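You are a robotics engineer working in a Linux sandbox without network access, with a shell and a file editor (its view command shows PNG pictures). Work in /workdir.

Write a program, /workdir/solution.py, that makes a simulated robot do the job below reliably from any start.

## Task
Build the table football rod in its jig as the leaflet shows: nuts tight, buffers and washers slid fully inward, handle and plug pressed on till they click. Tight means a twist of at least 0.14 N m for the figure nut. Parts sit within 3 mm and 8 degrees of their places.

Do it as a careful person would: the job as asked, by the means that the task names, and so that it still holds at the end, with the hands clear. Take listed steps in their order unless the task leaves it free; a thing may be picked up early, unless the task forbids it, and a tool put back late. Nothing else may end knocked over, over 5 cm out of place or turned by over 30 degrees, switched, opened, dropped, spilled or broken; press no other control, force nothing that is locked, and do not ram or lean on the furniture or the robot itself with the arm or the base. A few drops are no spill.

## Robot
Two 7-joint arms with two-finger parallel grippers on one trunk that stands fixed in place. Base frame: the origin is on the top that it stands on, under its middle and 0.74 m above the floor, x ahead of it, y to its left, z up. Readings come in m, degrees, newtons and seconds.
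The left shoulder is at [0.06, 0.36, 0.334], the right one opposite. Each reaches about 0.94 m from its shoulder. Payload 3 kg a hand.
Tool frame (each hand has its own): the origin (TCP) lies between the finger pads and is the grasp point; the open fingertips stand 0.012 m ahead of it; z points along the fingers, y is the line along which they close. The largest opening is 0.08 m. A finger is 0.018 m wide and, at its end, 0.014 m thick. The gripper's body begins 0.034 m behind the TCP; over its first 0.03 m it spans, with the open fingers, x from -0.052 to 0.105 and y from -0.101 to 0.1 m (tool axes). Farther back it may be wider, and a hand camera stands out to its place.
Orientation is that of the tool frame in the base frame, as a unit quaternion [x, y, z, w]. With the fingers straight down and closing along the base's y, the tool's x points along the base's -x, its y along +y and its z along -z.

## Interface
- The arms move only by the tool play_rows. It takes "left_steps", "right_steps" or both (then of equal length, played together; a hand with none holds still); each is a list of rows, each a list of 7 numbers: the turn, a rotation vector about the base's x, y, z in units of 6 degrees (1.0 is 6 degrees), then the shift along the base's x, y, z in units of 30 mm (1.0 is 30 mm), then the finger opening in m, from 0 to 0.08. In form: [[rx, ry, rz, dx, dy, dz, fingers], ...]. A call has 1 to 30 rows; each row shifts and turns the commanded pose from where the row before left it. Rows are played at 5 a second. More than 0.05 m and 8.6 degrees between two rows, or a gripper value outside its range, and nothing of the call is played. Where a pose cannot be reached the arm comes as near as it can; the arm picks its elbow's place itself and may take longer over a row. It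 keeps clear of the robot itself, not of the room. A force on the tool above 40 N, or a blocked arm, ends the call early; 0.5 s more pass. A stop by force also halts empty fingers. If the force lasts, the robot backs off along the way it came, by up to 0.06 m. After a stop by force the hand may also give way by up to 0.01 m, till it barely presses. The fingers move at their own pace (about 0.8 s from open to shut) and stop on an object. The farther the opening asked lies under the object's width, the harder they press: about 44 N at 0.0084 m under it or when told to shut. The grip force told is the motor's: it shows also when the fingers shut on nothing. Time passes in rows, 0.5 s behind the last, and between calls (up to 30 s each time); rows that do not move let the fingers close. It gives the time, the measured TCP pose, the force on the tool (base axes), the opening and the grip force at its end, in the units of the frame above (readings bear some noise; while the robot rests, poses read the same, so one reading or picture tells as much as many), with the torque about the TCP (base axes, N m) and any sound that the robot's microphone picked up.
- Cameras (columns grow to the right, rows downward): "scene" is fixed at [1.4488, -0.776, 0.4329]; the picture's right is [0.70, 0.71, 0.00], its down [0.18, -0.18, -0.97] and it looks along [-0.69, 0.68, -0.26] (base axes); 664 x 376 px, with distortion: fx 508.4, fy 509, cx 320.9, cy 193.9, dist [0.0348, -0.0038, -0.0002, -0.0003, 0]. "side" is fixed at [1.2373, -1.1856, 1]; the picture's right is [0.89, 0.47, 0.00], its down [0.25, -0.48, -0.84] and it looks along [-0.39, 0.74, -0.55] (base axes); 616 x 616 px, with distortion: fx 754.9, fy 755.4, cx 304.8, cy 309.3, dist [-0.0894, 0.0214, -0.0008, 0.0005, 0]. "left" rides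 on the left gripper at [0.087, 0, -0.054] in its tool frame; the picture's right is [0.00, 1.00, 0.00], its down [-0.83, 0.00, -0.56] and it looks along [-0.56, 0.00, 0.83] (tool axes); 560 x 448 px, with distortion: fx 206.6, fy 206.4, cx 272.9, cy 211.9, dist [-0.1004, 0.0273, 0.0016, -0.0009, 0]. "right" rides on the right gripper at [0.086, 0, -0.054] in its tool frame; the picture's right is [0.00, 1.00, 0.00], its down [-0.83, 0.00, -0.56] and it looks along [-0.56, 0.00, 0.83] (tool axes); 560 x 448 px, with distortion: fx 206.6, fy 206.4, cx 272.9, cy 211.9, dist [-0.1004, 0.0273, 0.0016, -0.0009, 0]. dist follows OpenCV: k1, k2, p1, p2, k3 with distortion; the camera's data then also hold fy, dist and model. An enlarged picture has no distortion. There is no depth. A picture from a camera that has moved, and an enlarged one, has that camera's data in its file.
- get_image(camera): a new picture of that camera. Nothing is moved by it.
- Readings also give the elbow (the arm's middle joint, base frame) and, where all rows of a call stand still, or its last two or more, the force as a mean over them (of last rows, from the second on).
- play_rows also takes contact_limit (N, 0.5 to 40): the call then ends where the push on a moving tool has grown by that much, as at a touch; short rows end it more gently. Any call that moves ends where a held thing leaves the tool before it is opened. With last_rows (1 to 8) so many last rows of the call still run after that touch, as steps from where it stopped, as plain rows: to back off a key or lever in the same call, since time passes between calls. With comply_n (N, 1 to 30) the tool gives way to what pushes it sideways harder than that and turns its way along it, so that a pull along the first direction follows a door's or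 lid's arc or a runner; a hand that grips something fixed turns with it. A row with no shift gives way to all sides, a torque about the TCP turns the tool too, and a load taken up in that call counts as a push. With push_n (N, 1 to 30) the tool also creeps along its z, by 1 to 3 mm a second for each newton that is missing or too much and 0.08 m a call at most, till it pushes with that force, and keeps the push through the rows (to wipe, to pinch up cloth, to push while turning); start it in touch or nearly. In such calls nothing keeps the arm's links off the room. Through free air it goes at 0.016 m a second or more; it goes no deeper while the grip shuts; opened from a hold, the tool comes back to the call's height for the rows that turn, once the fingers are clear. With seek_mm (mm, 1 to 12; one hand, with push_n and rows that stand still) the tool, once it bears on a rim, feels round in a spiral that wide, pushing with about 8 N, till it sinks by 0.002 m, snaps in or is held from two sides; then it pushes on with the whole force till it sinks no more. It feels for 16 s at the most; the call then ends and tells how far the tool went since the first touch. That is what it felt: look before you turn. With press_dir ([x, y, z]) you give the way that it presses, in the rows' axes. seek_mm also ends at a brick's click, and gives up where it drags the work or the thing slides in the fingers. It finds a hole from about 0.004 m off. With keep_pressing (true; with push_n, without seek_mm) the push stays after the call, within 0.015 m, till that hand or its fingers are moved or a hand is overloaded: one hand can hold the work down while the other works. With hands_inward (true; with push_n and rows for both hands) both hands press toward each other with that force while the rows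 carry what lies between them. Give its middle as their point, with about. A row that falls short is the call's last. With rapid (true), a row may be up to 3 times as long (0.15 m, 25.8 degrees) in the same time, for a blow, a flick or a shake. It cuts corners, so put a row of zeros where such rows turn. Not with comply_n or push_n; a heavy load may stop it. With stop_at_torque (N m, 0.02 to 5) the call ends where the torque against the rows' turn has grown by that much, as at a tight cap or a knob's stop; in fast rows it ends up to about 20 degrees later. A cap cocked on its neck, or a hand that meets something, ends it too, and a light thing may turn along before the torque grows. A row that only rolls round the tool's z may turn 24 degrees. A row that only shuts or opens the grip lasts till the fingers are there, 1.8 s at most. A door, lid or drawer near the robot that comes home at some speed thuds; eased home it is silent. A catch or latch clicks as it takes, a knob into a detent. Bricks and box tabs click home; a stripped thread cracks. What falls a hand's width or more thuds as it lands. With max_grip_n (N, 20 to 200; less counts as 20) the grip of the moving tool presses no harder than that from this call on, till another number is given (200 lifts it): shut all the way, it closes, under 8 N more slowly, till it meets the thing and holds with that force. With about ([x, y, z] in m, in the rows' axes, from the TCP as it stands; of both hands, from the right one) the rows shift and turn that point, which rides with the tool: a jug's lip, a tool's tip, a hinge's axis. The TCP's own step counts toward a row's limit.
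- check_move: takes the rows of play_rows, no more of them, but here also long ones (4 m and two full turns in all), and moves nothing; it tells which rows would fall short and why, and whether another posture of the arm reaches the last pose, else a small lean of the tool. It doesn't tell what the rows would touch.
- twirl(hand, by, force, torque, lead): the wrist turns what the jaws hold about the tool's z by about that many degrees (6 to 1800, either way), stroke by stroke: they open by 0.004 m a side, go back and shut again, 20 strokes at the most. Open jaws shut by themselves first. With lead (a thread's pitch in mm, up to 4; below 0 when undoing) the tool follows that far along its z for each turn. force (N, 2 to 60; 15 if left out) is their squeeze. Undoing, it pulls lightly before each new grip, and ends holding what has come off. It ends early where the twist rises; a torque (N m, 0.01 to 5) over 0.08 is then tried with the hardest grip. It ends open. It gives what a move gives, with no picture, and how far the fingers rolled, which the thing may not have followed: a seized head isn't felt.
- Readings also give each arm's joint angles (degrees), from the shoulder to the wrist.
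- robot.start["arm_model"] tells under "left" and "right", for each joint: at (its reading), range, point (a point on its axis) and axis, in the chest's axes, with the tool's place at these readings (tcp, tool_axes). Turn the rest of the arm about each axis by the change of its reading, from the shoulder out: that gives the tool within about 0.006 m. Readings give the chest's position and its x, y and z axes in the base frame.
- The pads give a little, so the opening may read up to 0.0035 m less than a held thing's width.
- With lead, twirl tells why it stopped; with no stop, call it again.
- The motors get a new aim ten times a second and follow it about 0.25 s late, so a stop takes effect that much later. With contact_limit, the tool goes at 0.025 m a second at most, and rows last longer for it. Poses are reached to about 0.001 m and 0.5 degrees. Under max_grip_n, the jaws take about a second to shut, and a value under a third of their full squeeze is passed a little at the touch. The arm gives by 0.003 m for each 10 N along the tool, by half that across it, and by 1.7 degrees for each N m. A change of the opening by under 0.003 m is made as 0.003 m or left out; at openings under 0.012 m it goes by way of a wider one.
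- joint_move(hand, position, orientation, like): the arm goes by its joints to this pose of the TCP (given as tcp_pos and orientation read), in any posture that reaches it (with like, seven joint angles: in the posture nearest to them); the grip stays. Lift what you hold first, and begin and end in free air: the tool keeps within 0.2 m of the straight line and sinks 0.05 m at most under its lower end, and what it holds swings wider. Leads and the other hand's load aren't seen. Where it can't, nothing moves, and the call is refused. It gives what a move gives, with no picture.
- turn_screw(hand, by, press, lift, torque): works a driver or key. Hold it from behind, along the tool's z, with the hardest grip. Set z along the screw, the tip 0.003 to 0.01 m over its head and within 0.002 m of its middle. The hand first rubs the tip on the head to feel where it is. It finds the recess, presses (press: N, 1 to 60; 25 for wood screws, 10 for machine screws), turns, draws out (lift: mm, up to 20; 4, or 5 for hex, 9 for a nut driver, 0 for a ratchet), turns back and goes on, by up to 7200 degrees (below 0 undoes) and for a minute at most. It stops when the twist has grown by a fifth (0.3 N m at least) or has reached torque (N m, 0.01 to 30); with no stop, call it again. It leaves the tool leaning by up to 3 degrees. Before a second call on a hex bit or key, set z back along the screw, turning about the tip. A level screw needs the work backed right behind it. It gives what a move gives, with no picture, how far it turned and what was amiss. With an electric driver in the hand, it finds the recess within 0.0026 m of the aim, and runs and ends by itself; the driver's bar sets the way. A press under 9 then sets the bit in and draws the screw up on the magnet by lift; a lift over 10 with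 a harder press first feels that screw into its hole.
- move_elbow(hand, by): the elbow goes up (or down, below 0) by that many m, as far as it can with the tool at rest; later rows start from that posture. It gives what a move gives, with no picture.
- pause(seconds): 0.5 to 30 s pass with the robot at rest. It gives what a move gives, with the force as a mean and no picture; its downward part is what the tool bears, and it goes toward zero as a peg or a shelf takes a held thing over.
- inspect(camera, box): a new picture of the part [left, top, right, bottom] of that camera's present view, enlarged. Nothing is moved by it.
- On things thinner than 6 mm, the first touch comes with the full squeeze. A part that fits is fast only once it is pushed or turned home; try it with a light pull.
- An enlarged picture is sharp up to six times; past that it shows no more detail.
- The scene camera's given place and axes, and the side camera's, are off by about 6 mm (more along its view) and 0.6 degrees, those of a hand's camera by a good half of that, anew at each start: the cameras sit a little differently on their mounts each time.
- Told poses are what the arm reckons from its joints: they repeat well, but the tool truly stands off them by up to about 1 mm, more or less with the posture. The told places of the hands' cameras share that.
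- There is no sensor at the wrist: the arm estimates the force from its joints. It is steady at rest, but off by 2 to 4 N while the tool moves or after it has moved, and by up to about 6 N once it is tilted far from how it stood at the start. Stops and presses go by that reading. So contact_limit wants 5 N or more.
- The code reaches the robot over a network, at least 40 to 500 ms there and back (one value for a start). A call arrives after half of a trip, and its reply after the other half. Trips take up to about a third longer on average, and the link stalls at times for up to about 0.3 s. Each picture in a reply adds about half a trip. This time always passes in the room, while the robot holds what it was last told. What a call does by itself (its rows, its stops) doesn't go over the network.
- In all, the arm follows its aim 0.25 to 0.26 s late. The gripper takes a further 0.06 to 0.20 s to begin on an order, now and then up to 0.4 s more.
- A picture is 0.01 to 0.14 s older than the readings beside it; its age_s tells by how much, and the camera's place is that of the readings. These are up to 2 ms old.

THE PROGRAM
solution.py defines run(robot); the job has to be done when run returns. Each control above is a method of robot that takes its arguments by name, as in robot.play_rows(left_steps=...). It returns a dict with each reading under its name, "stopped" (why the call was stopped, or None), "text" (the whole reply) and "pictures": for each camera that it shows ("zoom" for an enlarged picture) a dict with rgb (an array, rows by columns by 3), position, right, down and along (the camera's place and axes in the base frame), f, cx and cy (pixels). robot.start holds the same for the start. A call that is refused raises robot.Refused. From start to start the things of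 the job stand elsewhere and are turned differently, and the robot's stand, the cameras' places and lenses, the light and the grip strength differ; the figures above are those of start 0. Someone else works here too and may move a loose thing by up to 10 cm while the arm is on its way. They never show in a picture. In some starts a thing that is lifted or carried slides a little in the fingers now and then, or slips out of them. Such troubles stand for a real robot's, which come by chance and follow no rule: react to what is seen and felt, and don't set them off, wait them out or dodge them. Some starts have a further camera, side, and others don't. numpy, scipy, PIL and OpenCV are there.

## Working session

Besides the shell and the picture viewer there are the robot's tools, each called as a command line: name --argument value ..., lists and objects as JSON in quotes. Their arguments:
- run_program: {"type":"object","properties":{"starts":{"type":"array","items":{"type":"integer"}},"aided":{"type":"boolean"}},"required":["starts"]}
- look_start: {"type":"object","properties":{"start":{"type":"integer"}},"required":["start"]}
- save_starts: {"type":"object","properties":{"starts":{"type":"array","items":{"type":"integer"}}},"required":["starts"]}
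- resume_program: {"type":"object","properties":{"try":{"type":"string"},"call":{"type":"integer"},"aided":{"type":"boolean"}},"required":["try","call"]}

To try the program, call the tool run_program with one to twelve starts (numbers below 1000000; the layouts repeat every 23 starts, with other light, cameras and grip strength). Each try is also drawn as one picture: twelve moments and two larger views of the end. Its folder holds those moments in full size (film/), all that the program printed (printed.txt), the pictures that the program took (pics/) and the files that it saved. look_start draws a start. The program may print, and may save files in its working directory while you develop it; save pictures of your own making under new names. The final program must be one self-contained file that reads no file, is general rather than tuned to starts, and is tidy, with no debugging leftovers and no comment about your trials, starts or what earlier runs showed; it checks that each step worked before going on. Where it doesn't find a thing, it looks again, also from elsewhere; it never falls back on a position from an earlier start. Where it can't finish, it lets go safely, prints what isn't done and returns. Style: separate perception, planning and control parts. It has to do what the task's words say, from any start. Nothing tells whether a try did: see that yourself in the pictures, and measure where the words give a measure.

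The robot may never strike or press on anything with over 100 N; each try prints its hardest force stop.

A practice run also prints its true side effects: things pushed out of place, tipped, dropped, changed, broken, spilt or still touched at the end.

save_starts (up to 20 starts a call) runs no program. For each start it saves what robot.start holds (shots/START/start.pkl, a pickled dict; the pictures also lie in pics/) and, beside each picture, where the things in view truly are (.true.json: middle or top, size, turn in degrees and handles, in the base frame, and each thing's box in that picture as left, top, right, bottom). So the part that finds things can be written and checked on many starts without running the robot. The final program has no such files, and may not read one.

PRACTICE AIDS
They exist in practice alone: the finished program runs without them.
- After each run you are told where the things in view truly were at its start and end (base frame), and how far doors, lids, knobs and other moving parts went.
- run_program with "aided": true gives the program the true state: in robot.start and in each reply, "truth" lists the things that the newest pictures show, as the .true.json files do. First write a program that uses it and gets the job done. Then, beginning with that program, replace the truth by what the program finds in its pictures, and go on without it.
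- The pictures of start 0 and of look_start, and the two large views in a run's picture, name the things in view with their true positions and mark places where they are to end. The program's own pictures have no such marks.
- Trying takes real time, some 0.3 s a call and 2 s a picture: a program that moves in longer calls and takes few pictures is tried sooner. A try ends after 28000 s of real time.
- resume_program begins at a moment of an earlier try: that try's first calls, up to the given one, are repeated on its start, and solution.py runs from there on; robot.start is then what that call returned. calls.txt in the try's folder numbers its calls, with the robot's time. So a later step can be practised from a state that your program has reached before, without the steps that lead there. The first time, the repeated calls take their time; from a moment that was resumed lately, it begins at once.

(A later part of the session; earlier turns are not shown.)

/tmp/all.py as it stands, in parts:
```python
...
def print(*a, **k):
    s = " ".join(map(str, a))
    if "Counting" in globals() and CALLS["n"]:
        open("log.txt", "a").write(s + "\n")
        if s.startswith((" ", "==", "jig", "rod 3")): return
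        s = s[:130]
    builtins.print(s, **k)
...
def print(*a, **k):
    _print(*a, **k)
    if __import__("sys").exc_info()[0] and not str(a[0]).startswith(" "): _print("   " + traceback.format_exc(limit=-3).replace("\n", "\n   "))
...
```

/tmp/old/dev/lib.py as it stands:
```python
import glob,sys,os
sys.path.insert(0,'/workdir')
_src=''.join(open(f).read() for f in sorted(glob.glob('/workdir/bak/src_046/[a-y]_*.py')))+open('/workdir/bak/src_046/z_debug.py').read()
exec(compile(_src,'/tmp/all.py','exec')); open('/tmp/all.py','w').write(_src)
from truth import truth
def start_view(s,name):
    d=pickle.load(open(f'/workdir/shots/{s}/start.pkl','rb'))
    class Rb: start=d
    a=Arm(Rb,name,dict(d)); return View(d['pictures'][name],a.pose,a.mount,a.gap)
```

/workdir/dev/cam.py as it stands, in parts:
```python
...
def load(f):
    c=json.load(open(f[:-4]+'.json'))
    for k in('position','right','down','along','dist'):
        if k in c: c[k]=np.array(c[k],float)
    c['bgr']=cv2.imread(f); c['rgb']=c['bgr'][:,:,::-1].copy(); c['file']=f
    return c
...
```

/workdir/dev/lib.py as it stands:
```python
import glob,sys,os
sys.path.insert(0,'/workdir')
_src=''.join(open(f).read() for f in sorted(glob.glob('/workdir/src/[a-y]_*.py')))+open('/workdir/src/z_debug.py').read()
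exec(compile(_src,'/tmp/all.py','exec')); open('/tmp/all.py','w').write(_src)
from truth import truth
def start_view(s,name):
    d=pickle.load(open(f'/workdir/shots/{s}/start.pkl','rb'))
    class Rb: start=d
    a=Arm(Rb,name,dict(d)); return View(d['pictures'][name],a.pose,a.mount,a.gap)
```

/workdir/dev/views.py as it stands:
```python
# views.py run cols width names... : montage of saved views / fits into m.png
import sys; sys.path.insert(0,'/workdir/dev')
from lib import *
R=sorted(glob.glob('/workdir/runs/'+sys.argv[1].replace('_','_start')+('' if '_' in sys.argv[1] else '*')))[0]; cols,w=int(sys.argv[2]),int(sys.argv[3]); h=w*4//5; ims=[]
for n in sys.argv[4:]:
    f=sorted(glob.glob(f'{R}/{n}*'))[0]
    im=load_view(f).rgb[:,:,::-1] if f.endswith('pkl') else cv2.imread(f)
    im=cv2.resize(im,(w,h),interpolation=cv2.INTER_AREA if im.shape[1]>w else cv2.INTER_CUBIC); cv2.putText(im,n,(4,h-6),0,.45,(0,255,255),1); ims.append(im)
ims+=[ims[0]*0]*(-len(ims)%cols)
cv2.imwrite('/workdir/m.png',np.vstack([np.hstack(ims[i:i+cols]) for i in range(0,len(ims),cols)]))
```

run_program --starts '[1003,1012,1013,1014,1015,1016,1017,1018,1019,1020,1021,1022]'

```text
start 1003: the program ran to its end; ended at 1430 s after 580 calls; force stops 0; side effects: none; picture: runs/064_start1003/film.png
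truly, at the start (base frame, m): figure back middle [0.62, -0.225, 0.028], turned 90.0 degrees; figure front middle [0.419, 0.321, 0.016], turned 84.0 degrees; figure back middle [0.62, -0.155, 0.028], turned 90.0 degrees; figure front middle [0.484, 0.239, 0.016], turned -83.0 degrees; figure back middle [0.62, -0.085, 0.028], turned 90.0 degrees; figure front middle [0.613, 0.267, 0.016], turned 159.0 degrees; football rod middle [0.361, 0.065, 0.035], turned 180.0 degrees; rod buffer middle [0.651, -0.315, 0.022], turned 180.0 degrees; rod washer middle [0.578, -0.315, 0.022], turned 0.0 degrees; rod buffer middle [0.581, 0.445, 0.022], turned 180.0 degrees; rod washer middle [0.578, 0.375, 0.022], turned 0.0 degrees; figure nut middle [0.66, 0.01, 0.014], turned 90.0 degrees; figure nut middle [0.66, 0.06, 0.014], turned 90.0 degrees; figure nut middle [0.66, 0.11, 0.014], turned 90.0 degrees; rod handle middle [0.651, 0.43, 0.025], turned 180.0 degrees; handle plug middle [0.596, 0.081, 0.022], turned -124.0 degrees
truly, at the end (base frame, m): figure back middle [0.473, -0.156, 0.06], turned 90.0 degrees; figure front middle [0.472, 0.145, 0.062], turned 90.0 degrees; figure back middle [0.472, -0.006, 0.06], turned 90.0 degrees; figure front middle [0.472, -0.006, 0.062], turned 90.0 degrees; figure back middle [0.472, 0.144, 0.06], turned 90.0 degrees; figure front middle [0.472, -0.156, 0.062], turned 90.0 degrees; football rod middle [0.455, 0.048, 0.055], turned -180.0 degrees; rod buffer middle [0.455, -0.186, 0.054], turned -180.0 degrees; rod washer middle [0.455, -0.199, 0.054], turned 0.0 degrees; rod buffer middle [0.455, 0.174, 0.054], turned -180.0 degrees; rod washer middle [0.455, 0.188, 0.054], turned 0.0 degrees; figure nut middle [0.455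, -0.156, 0.074], turned 60.0 degrees; figure nut middle [0.455, -0.006, 0.074], turned 61.0 degrees; figure nut middle [0.455, 0.144, 0.074], turned 61.0 degrees; rod handle middle [0.454, 0.353, 0.055], turned -180.0 degrees; handle plug middle [0.454, 0.405, 0.055], turned -180.0 degrees
figure back 2: the figure back is not where it was expected
The rod is built.

start 1012: the program ran to its end; ended at 1581 s after 571 calls; force stops 0; side effects: none; picture: runs/064_start1012/film.png
truly, at the start (base frame, m): figure back middle [0.619, -0.225, 0.028], turned 90.0 degrees; figure front middle [0.644, 0.301, 0.016], turned -94.0 degrees; figure back middle [0.619, -0.155, 0.028], turned 90.0 degrees; figure front middle [0.61, 0.199, 0.016], turned -155.0 degrees; figure back middle [0.619, -0.085, 0.028], turned 90.0 degrees; figure front middle [0.434, 0.351, 0.016], turned -113.0 degrees; football rod middle [0.361, 0.065, 0.035], turned 180.0 degrees; rod buffer middle [0.651, -0.315, 0.022], turned 180.0 degrees; rod washer middle [0.578, -0.315, 0.022], turned 0.0 degrees; rod buffer middle [0.581, 0.445, 0.022], turned 180.0 degrees; rod washer middle [0.579, 0.375, 0.022], turned 0.0 degrees; figure nut middle [0.66, 0.01, 0.014], turned 90.0 degrees; figure nut middle [0.66, 0.06, 0.014], turned 90.0 degrees; figure nut middle [0.66, 0.11, 0.014], turned 90.0 degrees; rod handle middle [0.651, 0.43, 0.025], turned 180.0 degrees; handle plug middle [0.596, 0.081, 0.022], turned -124.0 degrees
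truly, at the end (base frame, m): figure back middle [0.472, -0.156, 0.06], turned 90.0 degrees; figure front middle [0.471, -0.006, 0.062], turned 90.0 degrees; figure back middle [0.472, -0.006, 0.06], turned 90.0 degrees; figure front middle [0.472, -0.155, 0.062], turned 90.0 degrees; figure back middle [0.472, 0.144, 0.06], turned 90.0 degrees; figure front middle [0.472, 0.144, 0.062], turned 90.0 degrees; football rod middle [0.454, 0.048, 0.055], turned -180.0 degrees; rod buffer middle [0.455, -0.185, 0.054], turned -180.0 degrees; rod washer middle [0.455, -0.198, 0.054], turned 0.0 degrees; rod buffer middle [0.454, 0.174, 0.054], turned -180.0 degrees; rod washer middle [0.454, 0.187, 0.054], turned 0.0 degrees; figure nut middle [0.455, -0.156, 0.074], turned 69.0 degrees; figure nut middle [0.455, -0.006, 0.074], turned 69.0 degrees; figure nut middle [0.454, 0.144, 0.074], turned 70.0 degrees; rod handle middle [0.454, 0.353, 0.055], turned -180.0 degrees; handle plug middle [0.454, 0.404, 0.055], turned -180.0 degrees
The rod is built.

start 1013: the program ran to its end; ended at 1441 s after 549 calls; force stops 0; side effects: none; picture: runs/064_start1013/film.png
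truly, at the start (base frame, m): figure back middle [0.62, -0.225, 0.028], turned 90.0 degrees; figure front middle [0.62, 0.165, 0.016], turned 90.0 degrees; figure back middle [0.62, -0.155, 0.028], turned 90.0 degrees; figure front middle [0.551, 0.253, 0.016], turned -86.0 degrees; figure back middle [0.62, -0.085, 0.028], turned 90.0 degrees; figure front middle [0.489, 0.356, 0.016], turned 101.0 degrees; football rod middle [0.361, 0.065, 0.035], turned 180.0 degrees; rod buffer middle [0.651, -0.315, 0.022], turned 180.0 degrees; rod washer middle [0.578, -0.315, 0.022], turned 0.0 degrees; rod buffer middle [0.581, 0.445, 0.022], turned 180.0 degrees; rod washer middle [0.578, 0.375, 0.022], turned 0.0 degrees; figure nut middle [0.66, 0.01, 0.014], turned 90.0 degrees; figure nut middle [0.66, 0.06, 0.014], turned 90.0 degrees; figure nut middle [0.66, 0.11, 0.014], turned 90.0 degrees; rod handle middle [0.651, 0.43, 0.025], turned 180.0 degrees; handle plug middle [0.596, 0.081, 0.022], turned -124.0 degrees
truly, at the end (base frame, m): figure back middle [0.472, -0.156, 0.06], turned 90.0 degrees; figure front middle [0.472, -0.156, 0.062], turned 90.0 degrees; figure back middle [0.472, -0.006, 0.06], turned 90.0 degrees; figure front middle [0.472, -0.006, 0.062], turned 90.0 degrees; figure back middle [0.472, 0.144, 0.06], turned 90.0 degrees; figure front middle [0.472, 0.145, 0.062], turned 90.0 degrees; football rod middle [0.455, 0.048, 0.055], turned 0.0 degrees; rod buffer middle [0.454, -0.186, 0.054], turned 180.0 degrees; rod washer middle [0.454, -0.199, 0.054], turned 0.0 degrees; rod buffer middle [0.454, 0.174, 0.054], turned -180.0 degrees; rod washer middle [0.455, 0.187, 0.054], turned 0.0 degrees; figure nut middle [0.455, -0.156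, 0.074], turned 69.0 degrees; figure nut middle [0.455, -0.006, 0.074], turned 70.0 degrees; figure nut middle [0.455, 0.144, 0.074], turned 69.0 degrees; rod handle middle [0.455, 0.353, 0.055], turned -180.0 degrees; handle plug middle [0.455, 0.405, 0.055], turned -180.0 degrees
The rod is built.

start 1014: the program ran to its end; ended at 1432 s after 567 calls; force stops 0; side effects: none; picture: runs/064_start1014/film.png
truly, at the start (base frame, m): figure back middle [0.62, -0.225, 0.028], turned 90.0 degrees; figure front middle [0.392, 0.295, 0.016], turned 11.0 degrees; figure back middle [0.62, -0.155, 0.028], turned 90.0 degrees; figure front middle [0.657, 0.286, 0.016], turned 139.0 degrees; figure back middle [0.62, -0.085, 0.028], turned 90.0 degrees; figure front middle [0.516, 0.288, 0.016], turned 8.0 degrees; football rod middle [0.361, 0.065, 0.035], turned 180.0 degrees; rod buffer middle [0.651, -0.315, 0.022], turned 180.0 degrees; rod washer middle [0.578, -0.315, 0.022], turned 0.0 degrees; rod buffer middle [0.581, 0.445, 0.022], turned 180.0 degrees; rod washer middle [0.578, 0.375, 0.022], turned 0.0 degrees; figure nut middle [0.66, 0.01, 0.014], turned 90.0 degrees; figure nut middle [0.66, 0.06, 0.014], turned 90.0 degrees; figure nut middle [0.66, 0.11, 0.014], turned 90.0 degrees; rod handle middle [0.651, 0.43, 0.025], turned 180.0 degrees; handle plug middle [0.596, 0.081, 0.022], turned -124.0 degrees
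truly, at the end (base frame, m): figure back middle [0.473, -0.156, 0.06], turned 90.0 degrees; figure front middle [0.471, 0.144, 0.062], turned 90.0 degrees; figure back middle [0.472, -0.006, 0.06], turned 90.0 degrees; figure front middle [0.473, -0.156, 0.062], turned 90.0 degrees; figure back middle [0.472, 0.144, 0.06], turned 90.0 degrees; figure front middle [0.472, -0.006, 0.062], turned 90.0 degrees; football rod middle [0.455, 0.048, 0.055], turned -180.0 degrees; rod buffer middle [0.455, -0.185, 0.054], turned -180.0 degrees; rod washer middle [0.456, -0.199, 0.054], turned 0.0 degrees; rod buffer middle [0.454, 0.174, 0.054], turned -180.0 degrees; rod washer middle [0.454, 0.187, 0.054], turned 0.0 degrees; figure nut middle [0.455, -0.156, 0.074], turned 62.0 degrees; figure nut middle [0.455, -0.006, 0.074], turned 63.0 degrees; figure nut middle [0.454, 0.144, 0.074], turned 60.0 degrees; rod handle middle [0.453, 0.353, 0.055], turned -180.0 degrees; handle plug middle [0.453, 0.405, 0.055], turned -180.0 degrees
The rod is built.

start 1015: the program ran to its end; ended at 1423 s after 584 calls; force stops 0; side effects: none; picture: runs/064_start1015/film.png
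truly, at the start (base frame, m): figure back middle [0.62, -0.225, 0.028], turned 90.0 degrees; figure front middle [0.444, 0.245, 0.016], turned -67.0 degrees; figure back middle [0.62, -0.155, 0.028], turned 90.0 degrees; figure front middle [0.619, 0.199, 0.016], turned 67.0 degrees; figure back middle [0.62, -0.085, 0.028], turned 90.0 degrees; figure front middle [0.63, 0.303, 0.016], turned -87.0 degrees; football rod middle [0.361, 0.065, 0.035], turned 180.0 degrees; rod buffer middle [0.651, -0.315, 0.022], turned 180.0 degrees; rod washer middle [0.578, -0.315, 0.022], turned 0.0 degrees; rod buffer middle [0.581, 0.445, 0.022], turned 180.0 degrees; rod washer middle [0.578, 0.375, 0.022], turned 0.0 degrees; figure nut middle [0.66, 0.01, 0.014], turned 90.0 degrees; figure nut middle [0.66, 0.06, 0.014], turned 90.0 degrees; figure nut middle [0.66, 0.11, 0.014], turned 90.0 degrees; rod handle middle [0.651, 0.43, 0.025], turned 180.0 degrees; handle plug middle [0.596, 0.081, 0.022], turned -124.0 degrees
truly, at the end (base frame, m): figure back middle [0.473, -0.156, 0.06], turned 90.0 degrees; figure front middle [0.472, 0.144, 0.062], turned 90.0 degrees; figure back middle [0.472, -0.006, 0.06], turned 90.0 degrees; figure front middle [0.472, -0.156, 0.062], turned 91.0 degrees; figure back middle [0.472, 0.144, 0.06], turned 90.0 degrees; figure front middle [0.472, -0.006, 0.062], turned 90.0 degrees; football rod middle [0.455, 0.048, 0.055], turned -180.0 degrees; rod buffer middle [0.455, -0.184, 0.054], turned 180.0 degrees; rod washer middle [0.455, -0.197, 0.054], turned 0.0 degrees; rod buffer middle [0.454, 0.174, 0.054], turned -180.0 degrees; rod washer middle [0.454, 0.188, 0.054], turned -1.0 degrees; figure nut middle [0.455,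 -0.156, 0.074], turned 65.0 degrees; figure nut middle [0.455, -0.006, 0.074], turned 65.0 degrees; figure nut middle [0.454, 0.144, 0.074], turned 76.0 degrees; rod handle middle [0.454, 0.353, 0.055], turned -180.0 degrees; handle plug middle [0.454, 0.405, 0.055], turned -180.0 degrees
left buffer: a move was stopped: stopped in row 11 (left hand): the held thing left the tool; the commanded pose is now the measured one
The rod is built.

start 1016: the program ran to its end; ended at 1510 s after 566 calls; force stops 0; side effects: none; picture: runs/064_start1016/film.png
truly, at the start (base frame, m): figure back middle [0.619, -0.225, 0.028], turned 90.0 degrees; figure front middle [0.419, 0.224, 0.016], turned 83.0 degrees; figure back middle [0.619, -0.155, 0.028], turned 90.0 degrees; figure front middle [0.428, 0.318, 0.016], turned -73.0 degrees; figure back middle [0.619, -0.085, 0.028], turned 90.0 degrees; figure front middle [0.574, 0.271, 0.016], turned 167.0 degrees; football rod middle [0.361, 0.065, 0.035], turned 180.0 degrees; rod buffer middle [0.651, -0.315, 0.022], turned 180.0 degrees; rod washer middle [0.578, -0.315, 0.022], turned 0.0 degrees; rod buffer middle [0.581, 0.445, 0.022], turned 180.0 degrees; rod washer middle [0.579, 0.375, 0.022], turned 0.0 degrees; figure nut middle [0.66, 0.01, 0.014], turned 90.0 degrees; figure nut middle [0.66, 0.06, 0.014], turned 90.0 degrees; figure nut middle [0.66, 0.11, 0.014], turned 90.0 degrees; rod handle middle [0.651, 0.43, 0.025], turned 180.0 degrees; handle plug middle [0.596, 0.081, 0.022], turned -124.0 degrees
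truly, at the end (base frame, m): figure back middle [0.472, -0.156, 0.06], turned 90.0 degrees; figure front middle [0.472, -0.005, 0.062], turned 90.0 degrees; figure back middle [0.473, -0.006, 0.06], turned 90.0 degrees; figure front middle [0.473, 0.144, 0.062], turned 90.0 degrees; figure back middle [0.473, 0.144, 0.06], turned 90.0 degrees; figure front middle [0.471, -0.156, 0.062], turned 90.0 degrees; football rod middle [0.455, 0.048, 0.055], turned 180.0 degrees; rod buffer middle [0.454, -0.186, 0.054], turned 180.0 degrees; rod washer middle [0.454, -0.199, 0.054], turned 0.0 degrees; rod buffer middle [0.456, 0.175, 0.054], turned 180.0 degrees; rod washer middle [0.456, 0.188, 0.054], turned 0.0 degrees; figure nut middle [0.454, -0.156, 0.074], turned 69.0 degrees; figure nut middle [0.455, -0.006, 0.074], turned 69.0 degrees; figure nut middle [0.455, 0.144, 0.074], turned 42.0 degrees; rod handle middle [0.457, 0.353, 0.055], turned -180.0 degrees; handle plug middle [0.457, 0.405, 0.055], turned 180.0 degrees
The rod is built.

start 1017: the program ran to its end; ended at 1389 s after 540 calls; force stops 0; side effects: none; picture: runs/064_start1017/film.png
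truly, at the start (base frame, m): figure back middle [0.619, -0.225, 0.028], turned 90.0 degrees; figure front middle [0.629, 0.154, 0.016], turned -88.0 degrees; figure back middle [0.619, -0.155, 0.028], turned 90.0 degrees; figure front middle [0.622, 0.216, 0.016], turned -92.0 degrees; figure back middle [0.619, -0.085, 0.028], turned 90.0 degrees; figure front middle [0.517, 0.313, 0.016], turned -165.0 degrees; football rod middle [0.361, 0.065, 0.035], turned 180.0 degrees; rod buffer middle [0.651, -0.315, 0.022], turned 180.0 degrees; rod washer middle [0.578, -0.315, 0.022], turned 0.0 degrees; rod buffer middle [0.581, 0.445, 0.022], turned 180.0 degrees; rod washer middle [0.579, 0.375, 0.022], turned 0.0 degrees; figure nut middle [0.66, 0.01, 0.014], turned 90.0 degrees; figure nut middle [0.66, 0.06, 0.014], turned 90.0 degrees; figure nut middle [0.66, 0.11, 0.014], turned 90.0 degrees; rod handle middle [0.651, 0.43, 0.025], turned 180.0 degrees; handle plug middle [0.596, 0.081, 0.022], turned -124.0 degrees
truly, at the end (base frame, m): figure back middle [0.473, -0.156, 0.06], turned 90.0 degrees; figure front middle [0.473, -0.157, 0.062], turned 90.0 degrees; figure back middle [0.472, -0.006, 0.06], turned 90.0 degrees; figure front middle [0.472, -0.006, 0.062], turned 90.0 degrees; figure back middle [0.472, 0.144, 0.06], turned 90.0 degrees; figure front middle [0.472, 0.144, 0.062], turned 89.0 degrees; football rod middle [0.455, 0.048, 0.055], turned -180.0 degrees; rod buffer middle [0.455, -0.185, 0.054], turned 180.0 degrees; rod washer middle [0.455, -0.198, 0.054], turned 0.0 degrees; rod buffer middle [0.454, 0.174, 0.054], turned -179.0 degrees; rod washer middle [0.454, 0.187, 0.054], turned 0.0 degrees; figure nut middle [0.455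, -0.156, 0.074], turned 60.0 degrees; figure nut middle [0.455, -0.006, 0.074], turned 65.0 degrees; figure nut middle [0.454, 0.144, 0.074], turned 63.0 degrees; rod handle middle [0.454, 0.353, 0.055], turned -180.0 degrees; handle plug middle [0.454, 0.405, 0.054], turned -180.0 degrees
The rod is built.

start 1018: the program ran to its end; ended at 1522 s after 581 calls; force stops 0; side effects: none; picture: runs/064_start1018/film.png
truly, at the start (base frame, m): figure back middle [0.62, -0.225, 0.028], turned 90.0 degrees; figure front middle [0.62, 0.165, 0.016], turned 90.0 degrees; figure back middle [0.62, -0.155, 0.028], turned 90.0 degrees; figure front middle [0.619, 0.298, 0.016], turned 37.0 degrees; figure back middle [0.62, -0.085, 0.028], turned 90.0 degrees; figure front middle [0.47, 0.262, 0.016], turned 154.0 degrees; football rod middle [0.361, 0.065, 0.035], turned 180.0 degrees; rod buffer middle [0.651, -0.315, 0.022], turned 180.0 degrees; rod washer middle [0.578, -0.315, 0.022], turned 0.0 degrees; rod buffer middle [0.581, 0.445, 0.022], turned 180.0 degrees; rod washer middle [0.578, 0.375, 0.022], turned 0.0 degrees; figure nut middle [0.66, 0.01, 0.014], turned 90.0 degrees; figure nut middle [0.66, 0.06, 0.014], turned 90.0 degrees; figure nut middle [0.66, 0.11, 0.014], turned 90.0 degrees; rod handle middle [0.651, 0.43, 0.025], turned 180.0 degrees; handle plug middle [0.596, 0.081, 0.022], turned -124.0 degrees
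truly, at the end (base frame, m): figure back middle [0.472, -0.156, 0.06], turned 90.0 degrees; figure front middle [0.472, -0.156, 0.062], turned 90.0 degrees; figure back middle [0.472, -0.006, 0.06], turned 90.0 degrees; figure front middle [0.472, 0.145, 0.062], turned 90.0 degrees; figure back middle [0.472, 0.144, 0.06], turned 90.0 degrees; figure front middle [0.472, -0.005, 0.062], turned 90.0 degrees; football rod middle [0.454, 0.048, 0.055], turned -180.0 degrees; rod buffer middle [0.454, -0.185, 0.054], turned 180.0 degrees; rod washer middle [0.454, -0.199, 0.054], turned 0.0 degrees; rod buffer middle [0.454, 0.175, 0.054], turned -180.0 degrees; rod washer middle [0.454, 0.188, 0.054], turned 0.0 degrees; figure nut middle [0.454, -0.156, 0.074], turned 66.0 degrees; figure nut middle [0.454, -0.006, 0.074], turned 67.0 degrees; figure nut middle [0.455, 0.144, 0.074], turned 67.0 degrees; rod handle middle [0.455, 0.353, 0.055], turned -180.0 degrees; handle plug middle [0.455, 0.405, 0.054], turned -180.0 degrees
figure back 3: a move was stopped: stopped in row 6 (left hand): the held thing left the tool; the commanded pose is now the measured one
The rod is built.

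start 1019: the program ran to its end; ended at 1403 s after 575 calls; force stops 0; side effects: none; picture: runs/064_start1019/film.png
truly, at the start (base frame, m): figure back middle [0.62, -0.225, 0.028], turned 90.0 degrees; figure front middle [0.45, 0.374, 0.016], turned -176.0 degrees; figure back middle [0.62, -0.155, 0.028], turned 90.0 degrees; figure front middle [0.658, 0.184, 0.016], turned 71.0 degrees; figure back middle [0.62, -0.085, 0.028], turned 90.0 degrees; figure front middle [0.659, 0.283, 0.016], turned 133.0 degrees; football rod middle [0.361, 0.065, 0.035], turned 180.0 degrees; rod buffer middle [0.651, -0.315, 0.022], turned 180.0 degrees; rod washer middle [0.578, -0.315, 0.022], turned 0.0 degrees; rod buffer middle [0.581, 0.445, 0.022], turned 180.0 degrees; rod washer middle [0.578, 0.375, 0.022], turned 0.0 degrees; figure nut middle [0.66, 0.01, 0.014], turned 90.0 degrees; figure nut middle [0.66, 0.06, 0.014], turned 90.0 degrees; figure nut middle [0.66, 0.11, 0.014], turned 90.0 degrees; rod handle middle [0.651, 0.43, 0.025], turned 180.0 degrees; handle plug middle [0.596, 0.081, 0.022], turned -124.0 degrees
truly, at the end (base frame, m): figure back middle [0.472, -0.156, 0.06], turned 90.0 degrees; figure front middle [0.473, 0.145, 0.062], turned 90.0 degrees; figure back middle [0.472, -0.006, 0.06], turned 90.0 degrees; figure front middle [0.471, -0.155, 0.062], turned 91.0 degrees; figure back middle [0.473, 0.144, 0.06], turned 90.0 degrees; figure front middle [0.472, -0.006, 0.062], turned 90.0 degrees; football rod middle [0.455, 0.048, 0.055], turned 180.0 degrees; rod buffer middle [0.454, -0.185, 0.054], turned 180.0 degrees; rod washer middle [0.454, -0.198, 0.054], turned 0.0 degrees; rod buffer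 middle [0.455, 0.175, 0.054], turned 180.0 degrees; rod washer middle [0.455, 0.188, 0.054], turned 0.0 degrees; figure nut middle [0.454, -0.156, 0.074], turned 64.0 degrees; figure nut middle [0.455, -0.006, 0.074], turned 64.0 degrees; figure nut middle [0.455, 0.144, 0.074], turned 64.0 degrees; rod handle middle [0.456, 0.354, 0.055], turned -180.0 degrees; handle plug middle [0.456, 0.405, 0.054], turned 180.0 degrees
right buffer: a move was stopped: stopped in row 13 (right hand): the held thing left the tool; the commanded pose is now the measured one
The rod is built.

start 1020: the program ran to its end; ended at 1456 s after 589 calls; force stops 0; side effects: none; picture: runs/064_start1020/film.png
truly, at the start (base frame, m): figure back middle [0.62, -0.225, 0.028], turned 90.0 degrees; figure front middle [0.62, 0.165, 0.016], turned 90.0 degrees; figure back middle [0.62, -0.155, 0.028], turned 90.0 degrees; figure front middle [0.627, 0.236, 0.016], turned -79.0 degrees; figure back middle [0.62, -0.085, 0.028], turned 90.0 degrees; figure front middle [0.46, 0.222, 0.016], turned 104.0 degrees; football rod middle [0.361, 0.065, 0.035], turned 180.0 degrees; rod buffer middle [0.651, -0.315, 0.022], turned 180.0 degrees; rod washer middle [0.578, -0.315, 0.022], turned 0.0 degrees; rod buffer middle [0.581, 0.445, 0.022], turned 180.0 degrees; rod washer middle [0.578, 0.375, 0.022], turned 0.0 degrees; figure nut middle [0.66, 0.01, 0.014], turned 90.0 degrees; figure nut middle [0.66, 0.06, 0.014], turned 90.0 degrees; figure nut middle [0.66, 0.11, 0.014], turned 90.0 degrees; rod handle middle [0.651, 0.43, 0.025], turned 180.0 degrees; handle plug middle [0.596, 0.081, 0.022], turned -124.0 degrees
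truly, at the end (base frame, m): figure back middle [0.472, -0.156, 0.06], turned 90.0 degrees; figure front middle [0.471, -0.156, 0.062], turned 90.0 degrees; figure back middle [0.472, -0.006, 0.06], turned 90.0 degrees; figure front middle [0.472, -0.006, 0.062], turned 90.0 degrees; figure back middle [0.472, 0.144, 0.06], turned 90.0 degrees; figure front middle [0.471, 0.145, 0.062], turned 90.0 degrees; football rod middle [0.454, 0.048, 0.055], turned -180.0 degrees; rod buffer middle [0.454, -0.185, 0.054], turned -180.0 degrees; rod washer middle [0.455, -0.198, 0.054], turned 0.0 degrees; rod buffer middle [0.454, 0.175, 0.054], turned -180.0 degrees; rod washer middle [0.454, 0.188, 0.054], turned 0.0 degrees; figure nut middle [0.454, -0.156, 0.074], turned 60.0 degrees; figure nut middle [0.454, -0.006, 0.074], turned 62.0 degrees; figure nut middle [0.454, 0.144, 0.074], turned 50.0 degrees; rod handle middle [0.454, 0.353, 0.055], turned -180.0 degrees; handle plug middle [0.454, 0.405, 0.054], turned -180.0 degrees
right buffer: the buffer is not where it was expected
The rod is built.

start 1021: the program ran to its end; ended at 1441 s after 552 calls; force stops 0; side effects: none; picture: runs/064_start1021/film.png
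truly, at the start (base frame, m): figure back middle [0.62, -0.225, 0.028], turned 90.0 degrees; figure front middle [0.62, 0.165, 0.016], turned 90.0 degrees; figure back middle [0.62, -0.155, 0.028], turned 90.0 degrees; figure front middle [0.429, 0.396, 0.016], turned -94.0 degrees; figure back middle [0.62, -0.085, 0.028], turned 90.0 degrees; figure front middle [0.499, 0.308, 0.016], turned -128.0 degrees; football rod middle [0.361, 0.065, 0.035], turned 180.0 degrees; rod buffer middle [0.651, -0.315, 0.022], turned 180.0 degrees; rod washer middle [0.578, -0.315, 0.022], turned 0.0 degrees; rod buffer middle [0.581, 0.445, 0.022], turned 180.0 degrees; rod washer middle [0.578, 0.375, 0.022], turned 0.0 degrees; figure nut middle [0.66, 0.01, 0.014], turned 90.0 degrees; figure nut middle [0.66, 0.06, 0.014], turned 90.0 degrees; figure nut middle [0.66, 0.11, 0.014], turned 90.0 degrees; rod handle middle [0.651, 0.43, 0.025], turned 180.0 degrees; handle plug middle [0.596, 0.081, 0.022], turned -124.0 degrees
truly, at the end (base frame, m): figure back middle [0.473, -0.156, 0.06], turned 90.0 degrees; figure front middle [0.472, -0.155, 0.062], turned 90.0 degrees; figure back middle [0.473, -0.006, 0.06], turned 90.0 degrees; figure front middle [0.473, 0.144, 0.062], turned 90.0 degrees; figure back middle [0.473, 0.144, 0.06], turned 90.0 degrees; figure front middle [0.473, -0.006, 0.062], turned 90.0 degrees; football rod middle [0.455, 0.048, 0.055], turned 180.0 degrees; rod buffer middle [0.455, -0.186, 0.054], turned 180.0 degrees; rod washer middle [0.455, -0.199, 0.054], turned 0.0 degrees; rod buffer middle [0.455, 0.175, 0.054], turned 180.0 degrees; rod washer middle [0.455, 0.188, 0.054], turned 0.0 degrees; figure nut middle [0.455, -0.156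, 0.074], turned 61.0 degrees; figure nut middle [0.455, -0.006, 0.074], turned 60.0 degrees; figure nut middle [0.455, 0.144, 0.074], turned 61.0 degrees; rod handle middle [0.456, 0.353, 0.055], turned -180.0 degrees; handle plug middle [0.456, 0.405, 0.054], turned -180.0 degrees
The rod is built.

start 1022: the program ran to its end; ended at 1694 s after 585 calls; force stops 0; side effects: none; picture: runs/064_start1022/film.png
truly, at the start (base frame, m): figure back middle [0.619, -0.225, 0.028], turned 90.0 degrees; figure front middle [0.556, 0.34, 0.016], turned -88.0 degrees; figure back middle [0.619, -0.155, 0.028], turned 90.0 degrees; figure front middle [0.657, 0.293, 0.016], turned 6.0 degrees; figure back middle [0.619, -0.085, 0.028], turned 90.0 degrees; figure front middle [0.452, 0.248, 0.016], turned -59.0 degrees; football rod middle [0.361, 0.065, 0.035], turned 180.0 degrees; rod buffer middle [0.651, -0.315, 0.022], turned 180.0 degrees; rod washer middle [0.578, -0.315, 0.022], turned 0.0 degrees; rod buffer middle [0.581, 0.445, 0.022], turned 180.0 degrees; rod washer middle [0.579, 0.375, 0.022], turned 0.0 degrees; figure nut middle [0.66, 0.01, 0.014], turned 90.0 degrees; figure nut middle [0.66, 0.06, 0.014], turned 90.0 degrees; figure nut middle [0.66, 0.11, 0.014], turned 90.0 degrees; rod handle middle [0.651, 0.43, 0.025], turned 180.0 degrees; handle plug middle [0.596, 0.081, 0.022], turned -124.0 degrees
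truly, at the end (base frame, m): figure back middle [0.472, -0.156, 0.06], turned 90.0 degrees; figure front middle [0.473, 0.144, 0.062], turned 90.0 degrees; figure back middle [0.473, -0.006, 0.06], turned 90.0 degrees; figure front middle [0.472, -0.006, 0.062], turned 90.0 degrees; figure back middle [0.473, 0.144, 0.06], turned 90.0 degrees; figure front middle [0.472, -0.156, 0.062], turned 89.0 degrees; football rod middle [0.455, 0.048, 0.055], turned 180.0 degrees; rod buffer middle [0.455, -0.185, 0.054], turned -180.0 degrees; rod washer middle [0.455, -0.198, 0.054], turned 0.0 degrees; rod buffer middle [0.455, 0.174, 0.054], turned 180.0 degrees; rod washer middle [0.456, 0.187, 0.054], turned 0.0 degrees; figure nut middle [0.455, -0.156, 0.074], turned 59.0 degrees; figure nut middle [0.455, -0.006, 0.074], turned 63.0 degrees; figure nut middle [0.455, 0.144, 0.074], turned 68.0 degrees; rod handle middle [0.456, 0.353, 0.055], turned -180.0 degrees; handle plug middle [0.456, 0.404, 0.054], turned 180.0 degrees
nut 3: a move was stopped: stopped in row 3 (left hand): the held thing left the tool; the commanded pose is now the measured one
The rod is built.
```

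View /workdir/runs/064_start1013/film.png

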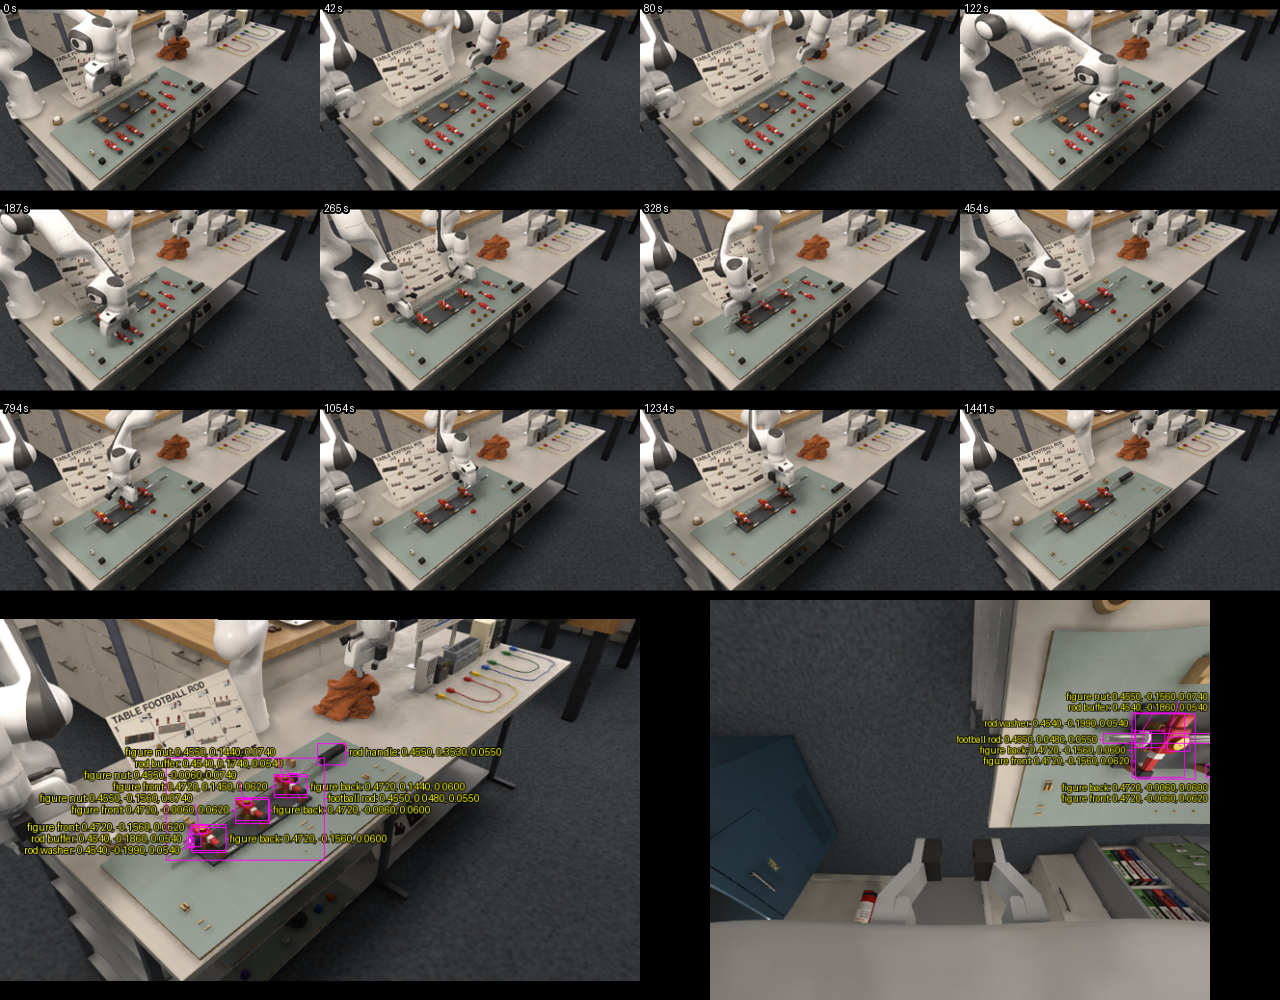

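```bash
cd /workdir; grep -rl "turned" runs/064_start1013 2>/dev/null | head; python3 - <<'EOF'
import json,glob,os
for f in sorted(glob.glob('/workdir/runs/064_start1013/pics/*_zoom.json'))[50:85]:
    j=json.load(open(f)); print(os.path.basename(f),j['position'],j['along'],j['f'])
EOF
python3 - <<'EOF'
import json,glob
for f in sorted(glob.glob('/workdir/shots/*/pics/*scene*.true.json'))[:40]:
    j=json.load(open(f)); L=j if isinstance(j,list) else j.get('things',j)
    for t in L:
        if 'football rod' in str(t): print(f.split('/')[3],{k:v for k,v in t.items() if k!='box'}); break
EOF
```

```text
runs/064_start1013/solution.py
150_zoom.json [0.3666, -0.0054, 0.1401] [0.6109, 0.0016, -0.7917] 579.9
157_zoom.json [0.5149, -0.0865, 0.1176] [0.562, -0.0015, -0.8271] 511.8
164_zoom.json [0.4408, 0.1449, 0.1649] [0.5618, -0.0007, -0.8273] 587.8
167_zoom.json [0.3687, 0.1452, 0.1224] [0.5622, -0.0006, -0.827] 427.1
170_zoom.json [0.3686, 0.1449, 0.1094] [0.5667, 0.0038, -0.8239] 425.2
174_zoom.json [0.3685, 0.145, 0.144] [0.567, 0.0037, -0.8237] 533.4
179_zoom.json [0.3623, -0.1278, 0.1315] [-0.0037, -0.5645, -0.8254] 972.6
180_zoom.json [0.3596, 0.1513, 0.1324] [0.0026, 0.5587, -0.8293] 885.2
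188_zoom.json [0.4552, -0.1449, 0.1529] [-0.0016, -0.5639, -0.8258] 661.3
189_zoom.json [0.4538, 0.1341, 0.1534] [-0.0079, 0.5649, -0.8251] 557.9
190_zoom.json [0.4552, -0.1449, 0.1529] [-0.0015, -0.5639, -0.8259] 366.8
191_zoom.json [0.4538, 0.1341, 0.1534] [-0.008, 0.5649, -0.8251] 343.3
194_zoom.json [0.4472, -0.1447, 0.1458] [0.1381, -0.5656, -0.813] 636.4
195_zoom.json [0.4449, 0.134, 0.1465] [0.1326, 0.5672, -0.8128] 540.4
196_zoom.json [0.4472, -0.1447, 0.1458] [0.138, -0.5657, -0.813] 363.0
197_zoom.json [0.4448, 0.134, 0.1465] [0.1326, 0.5673, -0.8128] 340.6
209_zoom.json [0.5317, 0.1657, 0.1179] [0.5645, -0.0029, -0.8253] 470.0
216_zoom.json [0.4399, -0.1547, 0.1641] [0.5649, -0.0032, -0.8252] 355.6
219_zoom.json [0.386, -0.1555, 0.153] [0.5602, 0.0011, -0.8284] 372.0
223_zoom.json [0.3859, -0.1552, 0.1402] [0.5605, 0.0008, -0.8282] 371.8
227_zoom.json [0.3866, -0.1545, 0.1575] [0.5568, -0.0042, -0.8307] 468.0
231_zoom.json [0.4633, 0.2476, 0.1179] [0.5587, 0.037, -0.8286] 463.0
239_zoom.json [0.4679, -0.0042, 0.1646] [-0.5628, -0.0035, -0.8266] 433.8
243_zoom.json [0.5588, -0.0059, 0.1525] [-0.5635, 0.0022, -0.8262] 363.7
246_zoom.json [0.5589, -0.0066, 0.1398] [-0.5632, 0.0021, -0.8264] 363.8
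250_zoom.json [0.5608, -0.0053, 0.1591] [-0.5585, -0.0012, -0.8296] 476.4
255_zoom.json [0.4035, 0.3404, 0.1179] [0.5521, 0.1073, -0.8269] 470.0
261_zoom.json [0.441, 0.1455, 0.1649] [0.562, -0.0057, -0.8271] 357.0
264_zoom.json [0.3849, 0.1457, 0.1525] [0.5622, -0.0058, -0.827] 372.0
268_zoom.json [0.3846, 0.1458, 0.1399] [0.562, -0.006, -0.8272] 371.8
272_zoom.json [0.3847, 0.146, 0.1569] [0.5634, -0.0059, -0.8261] 470.5
278_zoom.json [0.6601, -0.0776, 0.1175] [0.0006, 0.5595, -0.8288] 1360.8
285_zoom.json [0.4559, -0.1638, 0.1644] [0.0, 0.5596, -0.8288] 375.2
288_zoom.json [0.4559, -0.241, 0.1529] [-0.0001, 0.5596, -0.8288] 1004.3
291_zoom.json [0.4566, -0.2413, 0.1415] [-0.0007, 0.5594, -0.8289] 1003.3
0 {'name': 'football rod', 'centre': [0.361, 0.065, 0.035], 'size': [0.014, 0.014, 0.63], 'yaw': 180.0, 'tilt': 90, 'foot_top_z': [0.027, 0.043]}
1 {'name': 'football rod', 'centre': [0.361, 0.065, 0.035], 'size': [0.014, 0.014, 0.63], 'yaw': 180.0, 'tilt': 90, 'foot_top_z': [0.027, 0.043]}
10 {'name': 'football rod', 'centre': [0.361, 0.065, 0.035], 'size': [0.014, 0.014, 0.63], 'yaw': 180.0, 'tilt': 90, 'foot_top_z': [0.027, 0.043]}
11 {'name': 'football rod', 'centre': [0.361, 0.065, 0.035], 'size': [0.014, 0.014, 0.63], 'yaw': 180.0, 'tilt': 90, 'foot_top_z': [0.027, 0.043]}
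12 {'name': 'football rod', 'centre': [0.361, 0.065, 0.035], 'size': [0.014, 0.014, 0.63], 'yaw': 180.0, 'tilt': 90, 'foot_top_z': [0.027, 0.043]}
13 {'name': 'football rod', 'centre': [0.361, 0.065, 0.035], 'size': [0.014, 0.014, 0.63], 'yaw': 180.0, 'tilt': 90, 'foot_top_z': [0.027, 0.043]}
14 {'name': 'football rod', 'centre': [0.361, 0.065, 0.035], 'size': [0.014, 0.014, 0.63], 'yaw': 180.0, 'tilt': 90, 'foot_top_z': [0.027, 0.043]}
15 {'name': 'football rod', 'centre': [0.361, 0.065, 0.035], 'size': [0.014, 0.014, 0.63], 'yaw': 180.0, 'tilt': 90, 'foot_top_z': [0.027, 0.043]}
16 {'name': 'football rod', 'centre': [0.361, 0.065, 0.035], 'size': [0.014, 0.014, 0.63], 'yaw': 180.0, 'tilt': 90, 'foot_top_z': [0.027, 0.043]}
17 {'name': 'football rod', 'centre': [0.361, 0.065, 0.035], 'size': [0.014, 0.014, 0.63], 'yaw': 180.0, 'tilt': 90, 'foot_top_z': [0.027, 0.043]}
18 {'name': 'football rod', 'centre': [0.361, 0.065, 0.035], 'size': [0.014, 0.014, 0.63], 'yaw': 180.0, 'tilt': 90, 'foot_top_z': [0.027, 0.043]}
19 {'name': 'football rod', 'centre': [0.361, 0.065, 0.035], 'size': [0.014, 0.014, 0.63], 'yaw': 180.0, 'tilt': 90, 'foot_top_z': [0.027, 0.043]}
2 {'name': 'football rod', 'centre': [0.361, 0.065, 0.035], 'size': [0.014, 0.014, 0.63], 'yaw': 180.0, 'tilt': 90, 'foot_top_z': [0.027, 0.043]}
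20 {'name': 'football rod', 'centre': [0.361, 0.065, 0.035], 'size': [0.014, 0.014, 0.63], 'yaw': 180.0, 'tilt': 90, 'foot_top_z': [0.027, 0.043]}
21 {'name': 'football rod', 'centre': [0.361, 0.065, 0.035], 'size': [0.014, 0.014, 0.63], 'yaw': 180.0, 'tilt': 90, 'foot_top_z': [0.027, 0.043]}
22 {'name': 'football rod', 'centre': [0.361, 0.065, 0.035], 'size': [0.014, 0.014, 0.63], 'yaw': 180.0, 'tilt': 90, 'foot_top_z': [0.027, 0.043]}
23 {'name': 'football rod', 'centre': [0.361, 0.065, 0.035], 'size': [0.014, 0.014, 0.63], 'yaw': 180.0, 'tilt': 90, 'foot_top_z': [0.027, 0.043]}
24 {'name': 'football rod', 'centre': [0.361, 0.065, 0.035], 'size': [0.014, 0.014, 0.63], 'yaw': 180.0, 'tilt': 90, 'foot_top_z': [0.027, 0.043]}
25 {'name': 'football rod', 'centre': [0.361, 0.065, 0.035], 'size': [0.014, 0.014, 0.63], 'yaw': 180.0, 'tilt': 90, 'foot_top_z': [0.027, 0.043]}
3 {'name': 'football rod', 'centre': [0.361, 0.065, 0.035], 'size': [0.014, 0.014, 0.63], 'yaw': 180.0, 'tilt': 90, 'foot_top_z': [0.027, 0.043]}
4 {'name': 'football rod', 'centre': [0.361, 0.065, 0.035], 'size': [0.014, 0.014, 0.63], 'yaw': 180.0, 'tilt': 90, 'foot_top_z': [0.027, 0.043]}
5 {'name': 'football rod', 'centre': [0.361, 0.065, 0.035], 'size': [0.014, 0.014, 0.63], 'yaw': 180.0, 'tilt': 90, 'foot_top_z': [0.027, 0.043]}
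6 {'name': 'football rod', 'centre': [0.361, 0.065, 0.035], 'size': [0.014, 0.014, 0.63], 'yaw': 180.0, 'tilt': 90, 'foot_top_z': [0.027, 0.043]}
7 {'name': 'football rod', 'centre': [0.361, 0.065, 0.035], 'size': [0.014, 0.014, 0.63], 'yaw': 180.0, 'tilt': 90, 'foot_top_z': [0.027, 0.043]}
8 {'name': 'football rod', 'centre': [0.361, 0.065, 0.035], 'size': [0.014, 0.014, 0.63], 'yaw': 180.0, 'tilt': 90, 'foot_top_z': [0.027, 0.043]}
9 {'name': 'football rod', 'centre': [0.361, 0.065, 0.035], 'size': [0.014, 0.014, 0.63], 'yaw': 180.0, 'tilt': 90, 'foot_top_z': [0.027, 0.043]}
```

```bash
cd /workdir && python3 dev/views.py 064_1013 4 360 pics/179_zoom.png pics/180_zoom.png pics/188_zoom.png pics/189_zoom.png pics/190_zoom.png pics/191_zoom.png pics/194_zoom.png pics/195_zoom.png pics/196_zoom.png pics/197_zoom.png pics/216_zoom.png pics/261_zoom.png; sed -n 160,190p runs/064_start1013/calls.txt | tr '\n' ';'
```

```text
160 276.9 s inspect;161 277.1 s inspect;162 279.5 s play_rows;163 279.7 s inspect;164 279.9 s inspect;165 280.1 s inspect;166 280.4 s inspect;167 285.0 s play_rows;168 288.2 s play_rows;169 289.7 s play_rows;170 292.1 s play_rows;171 294.3 s play_rows;172 299.4 s joint_move;173 301.0 s play_rows;174 303.2 s play_rows;175 307.1 s joint_move;176 309.3 s play_rows;177 309.4 s inspect;178 310.6 s play_rows;179 314.1 s play_rows;180 315.7 s play_rows;181 317.8 s play_rows;182 322.6 s play_rows;183 322.8 s inspect;184 324.9 s play_rows;185 326.6 s play_rows;186 326.7 s inspect;187 328.5 s play_rows;188 331.7 s play_rows;189 331.9 s inspect;190 334.8 s play_rows;
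```

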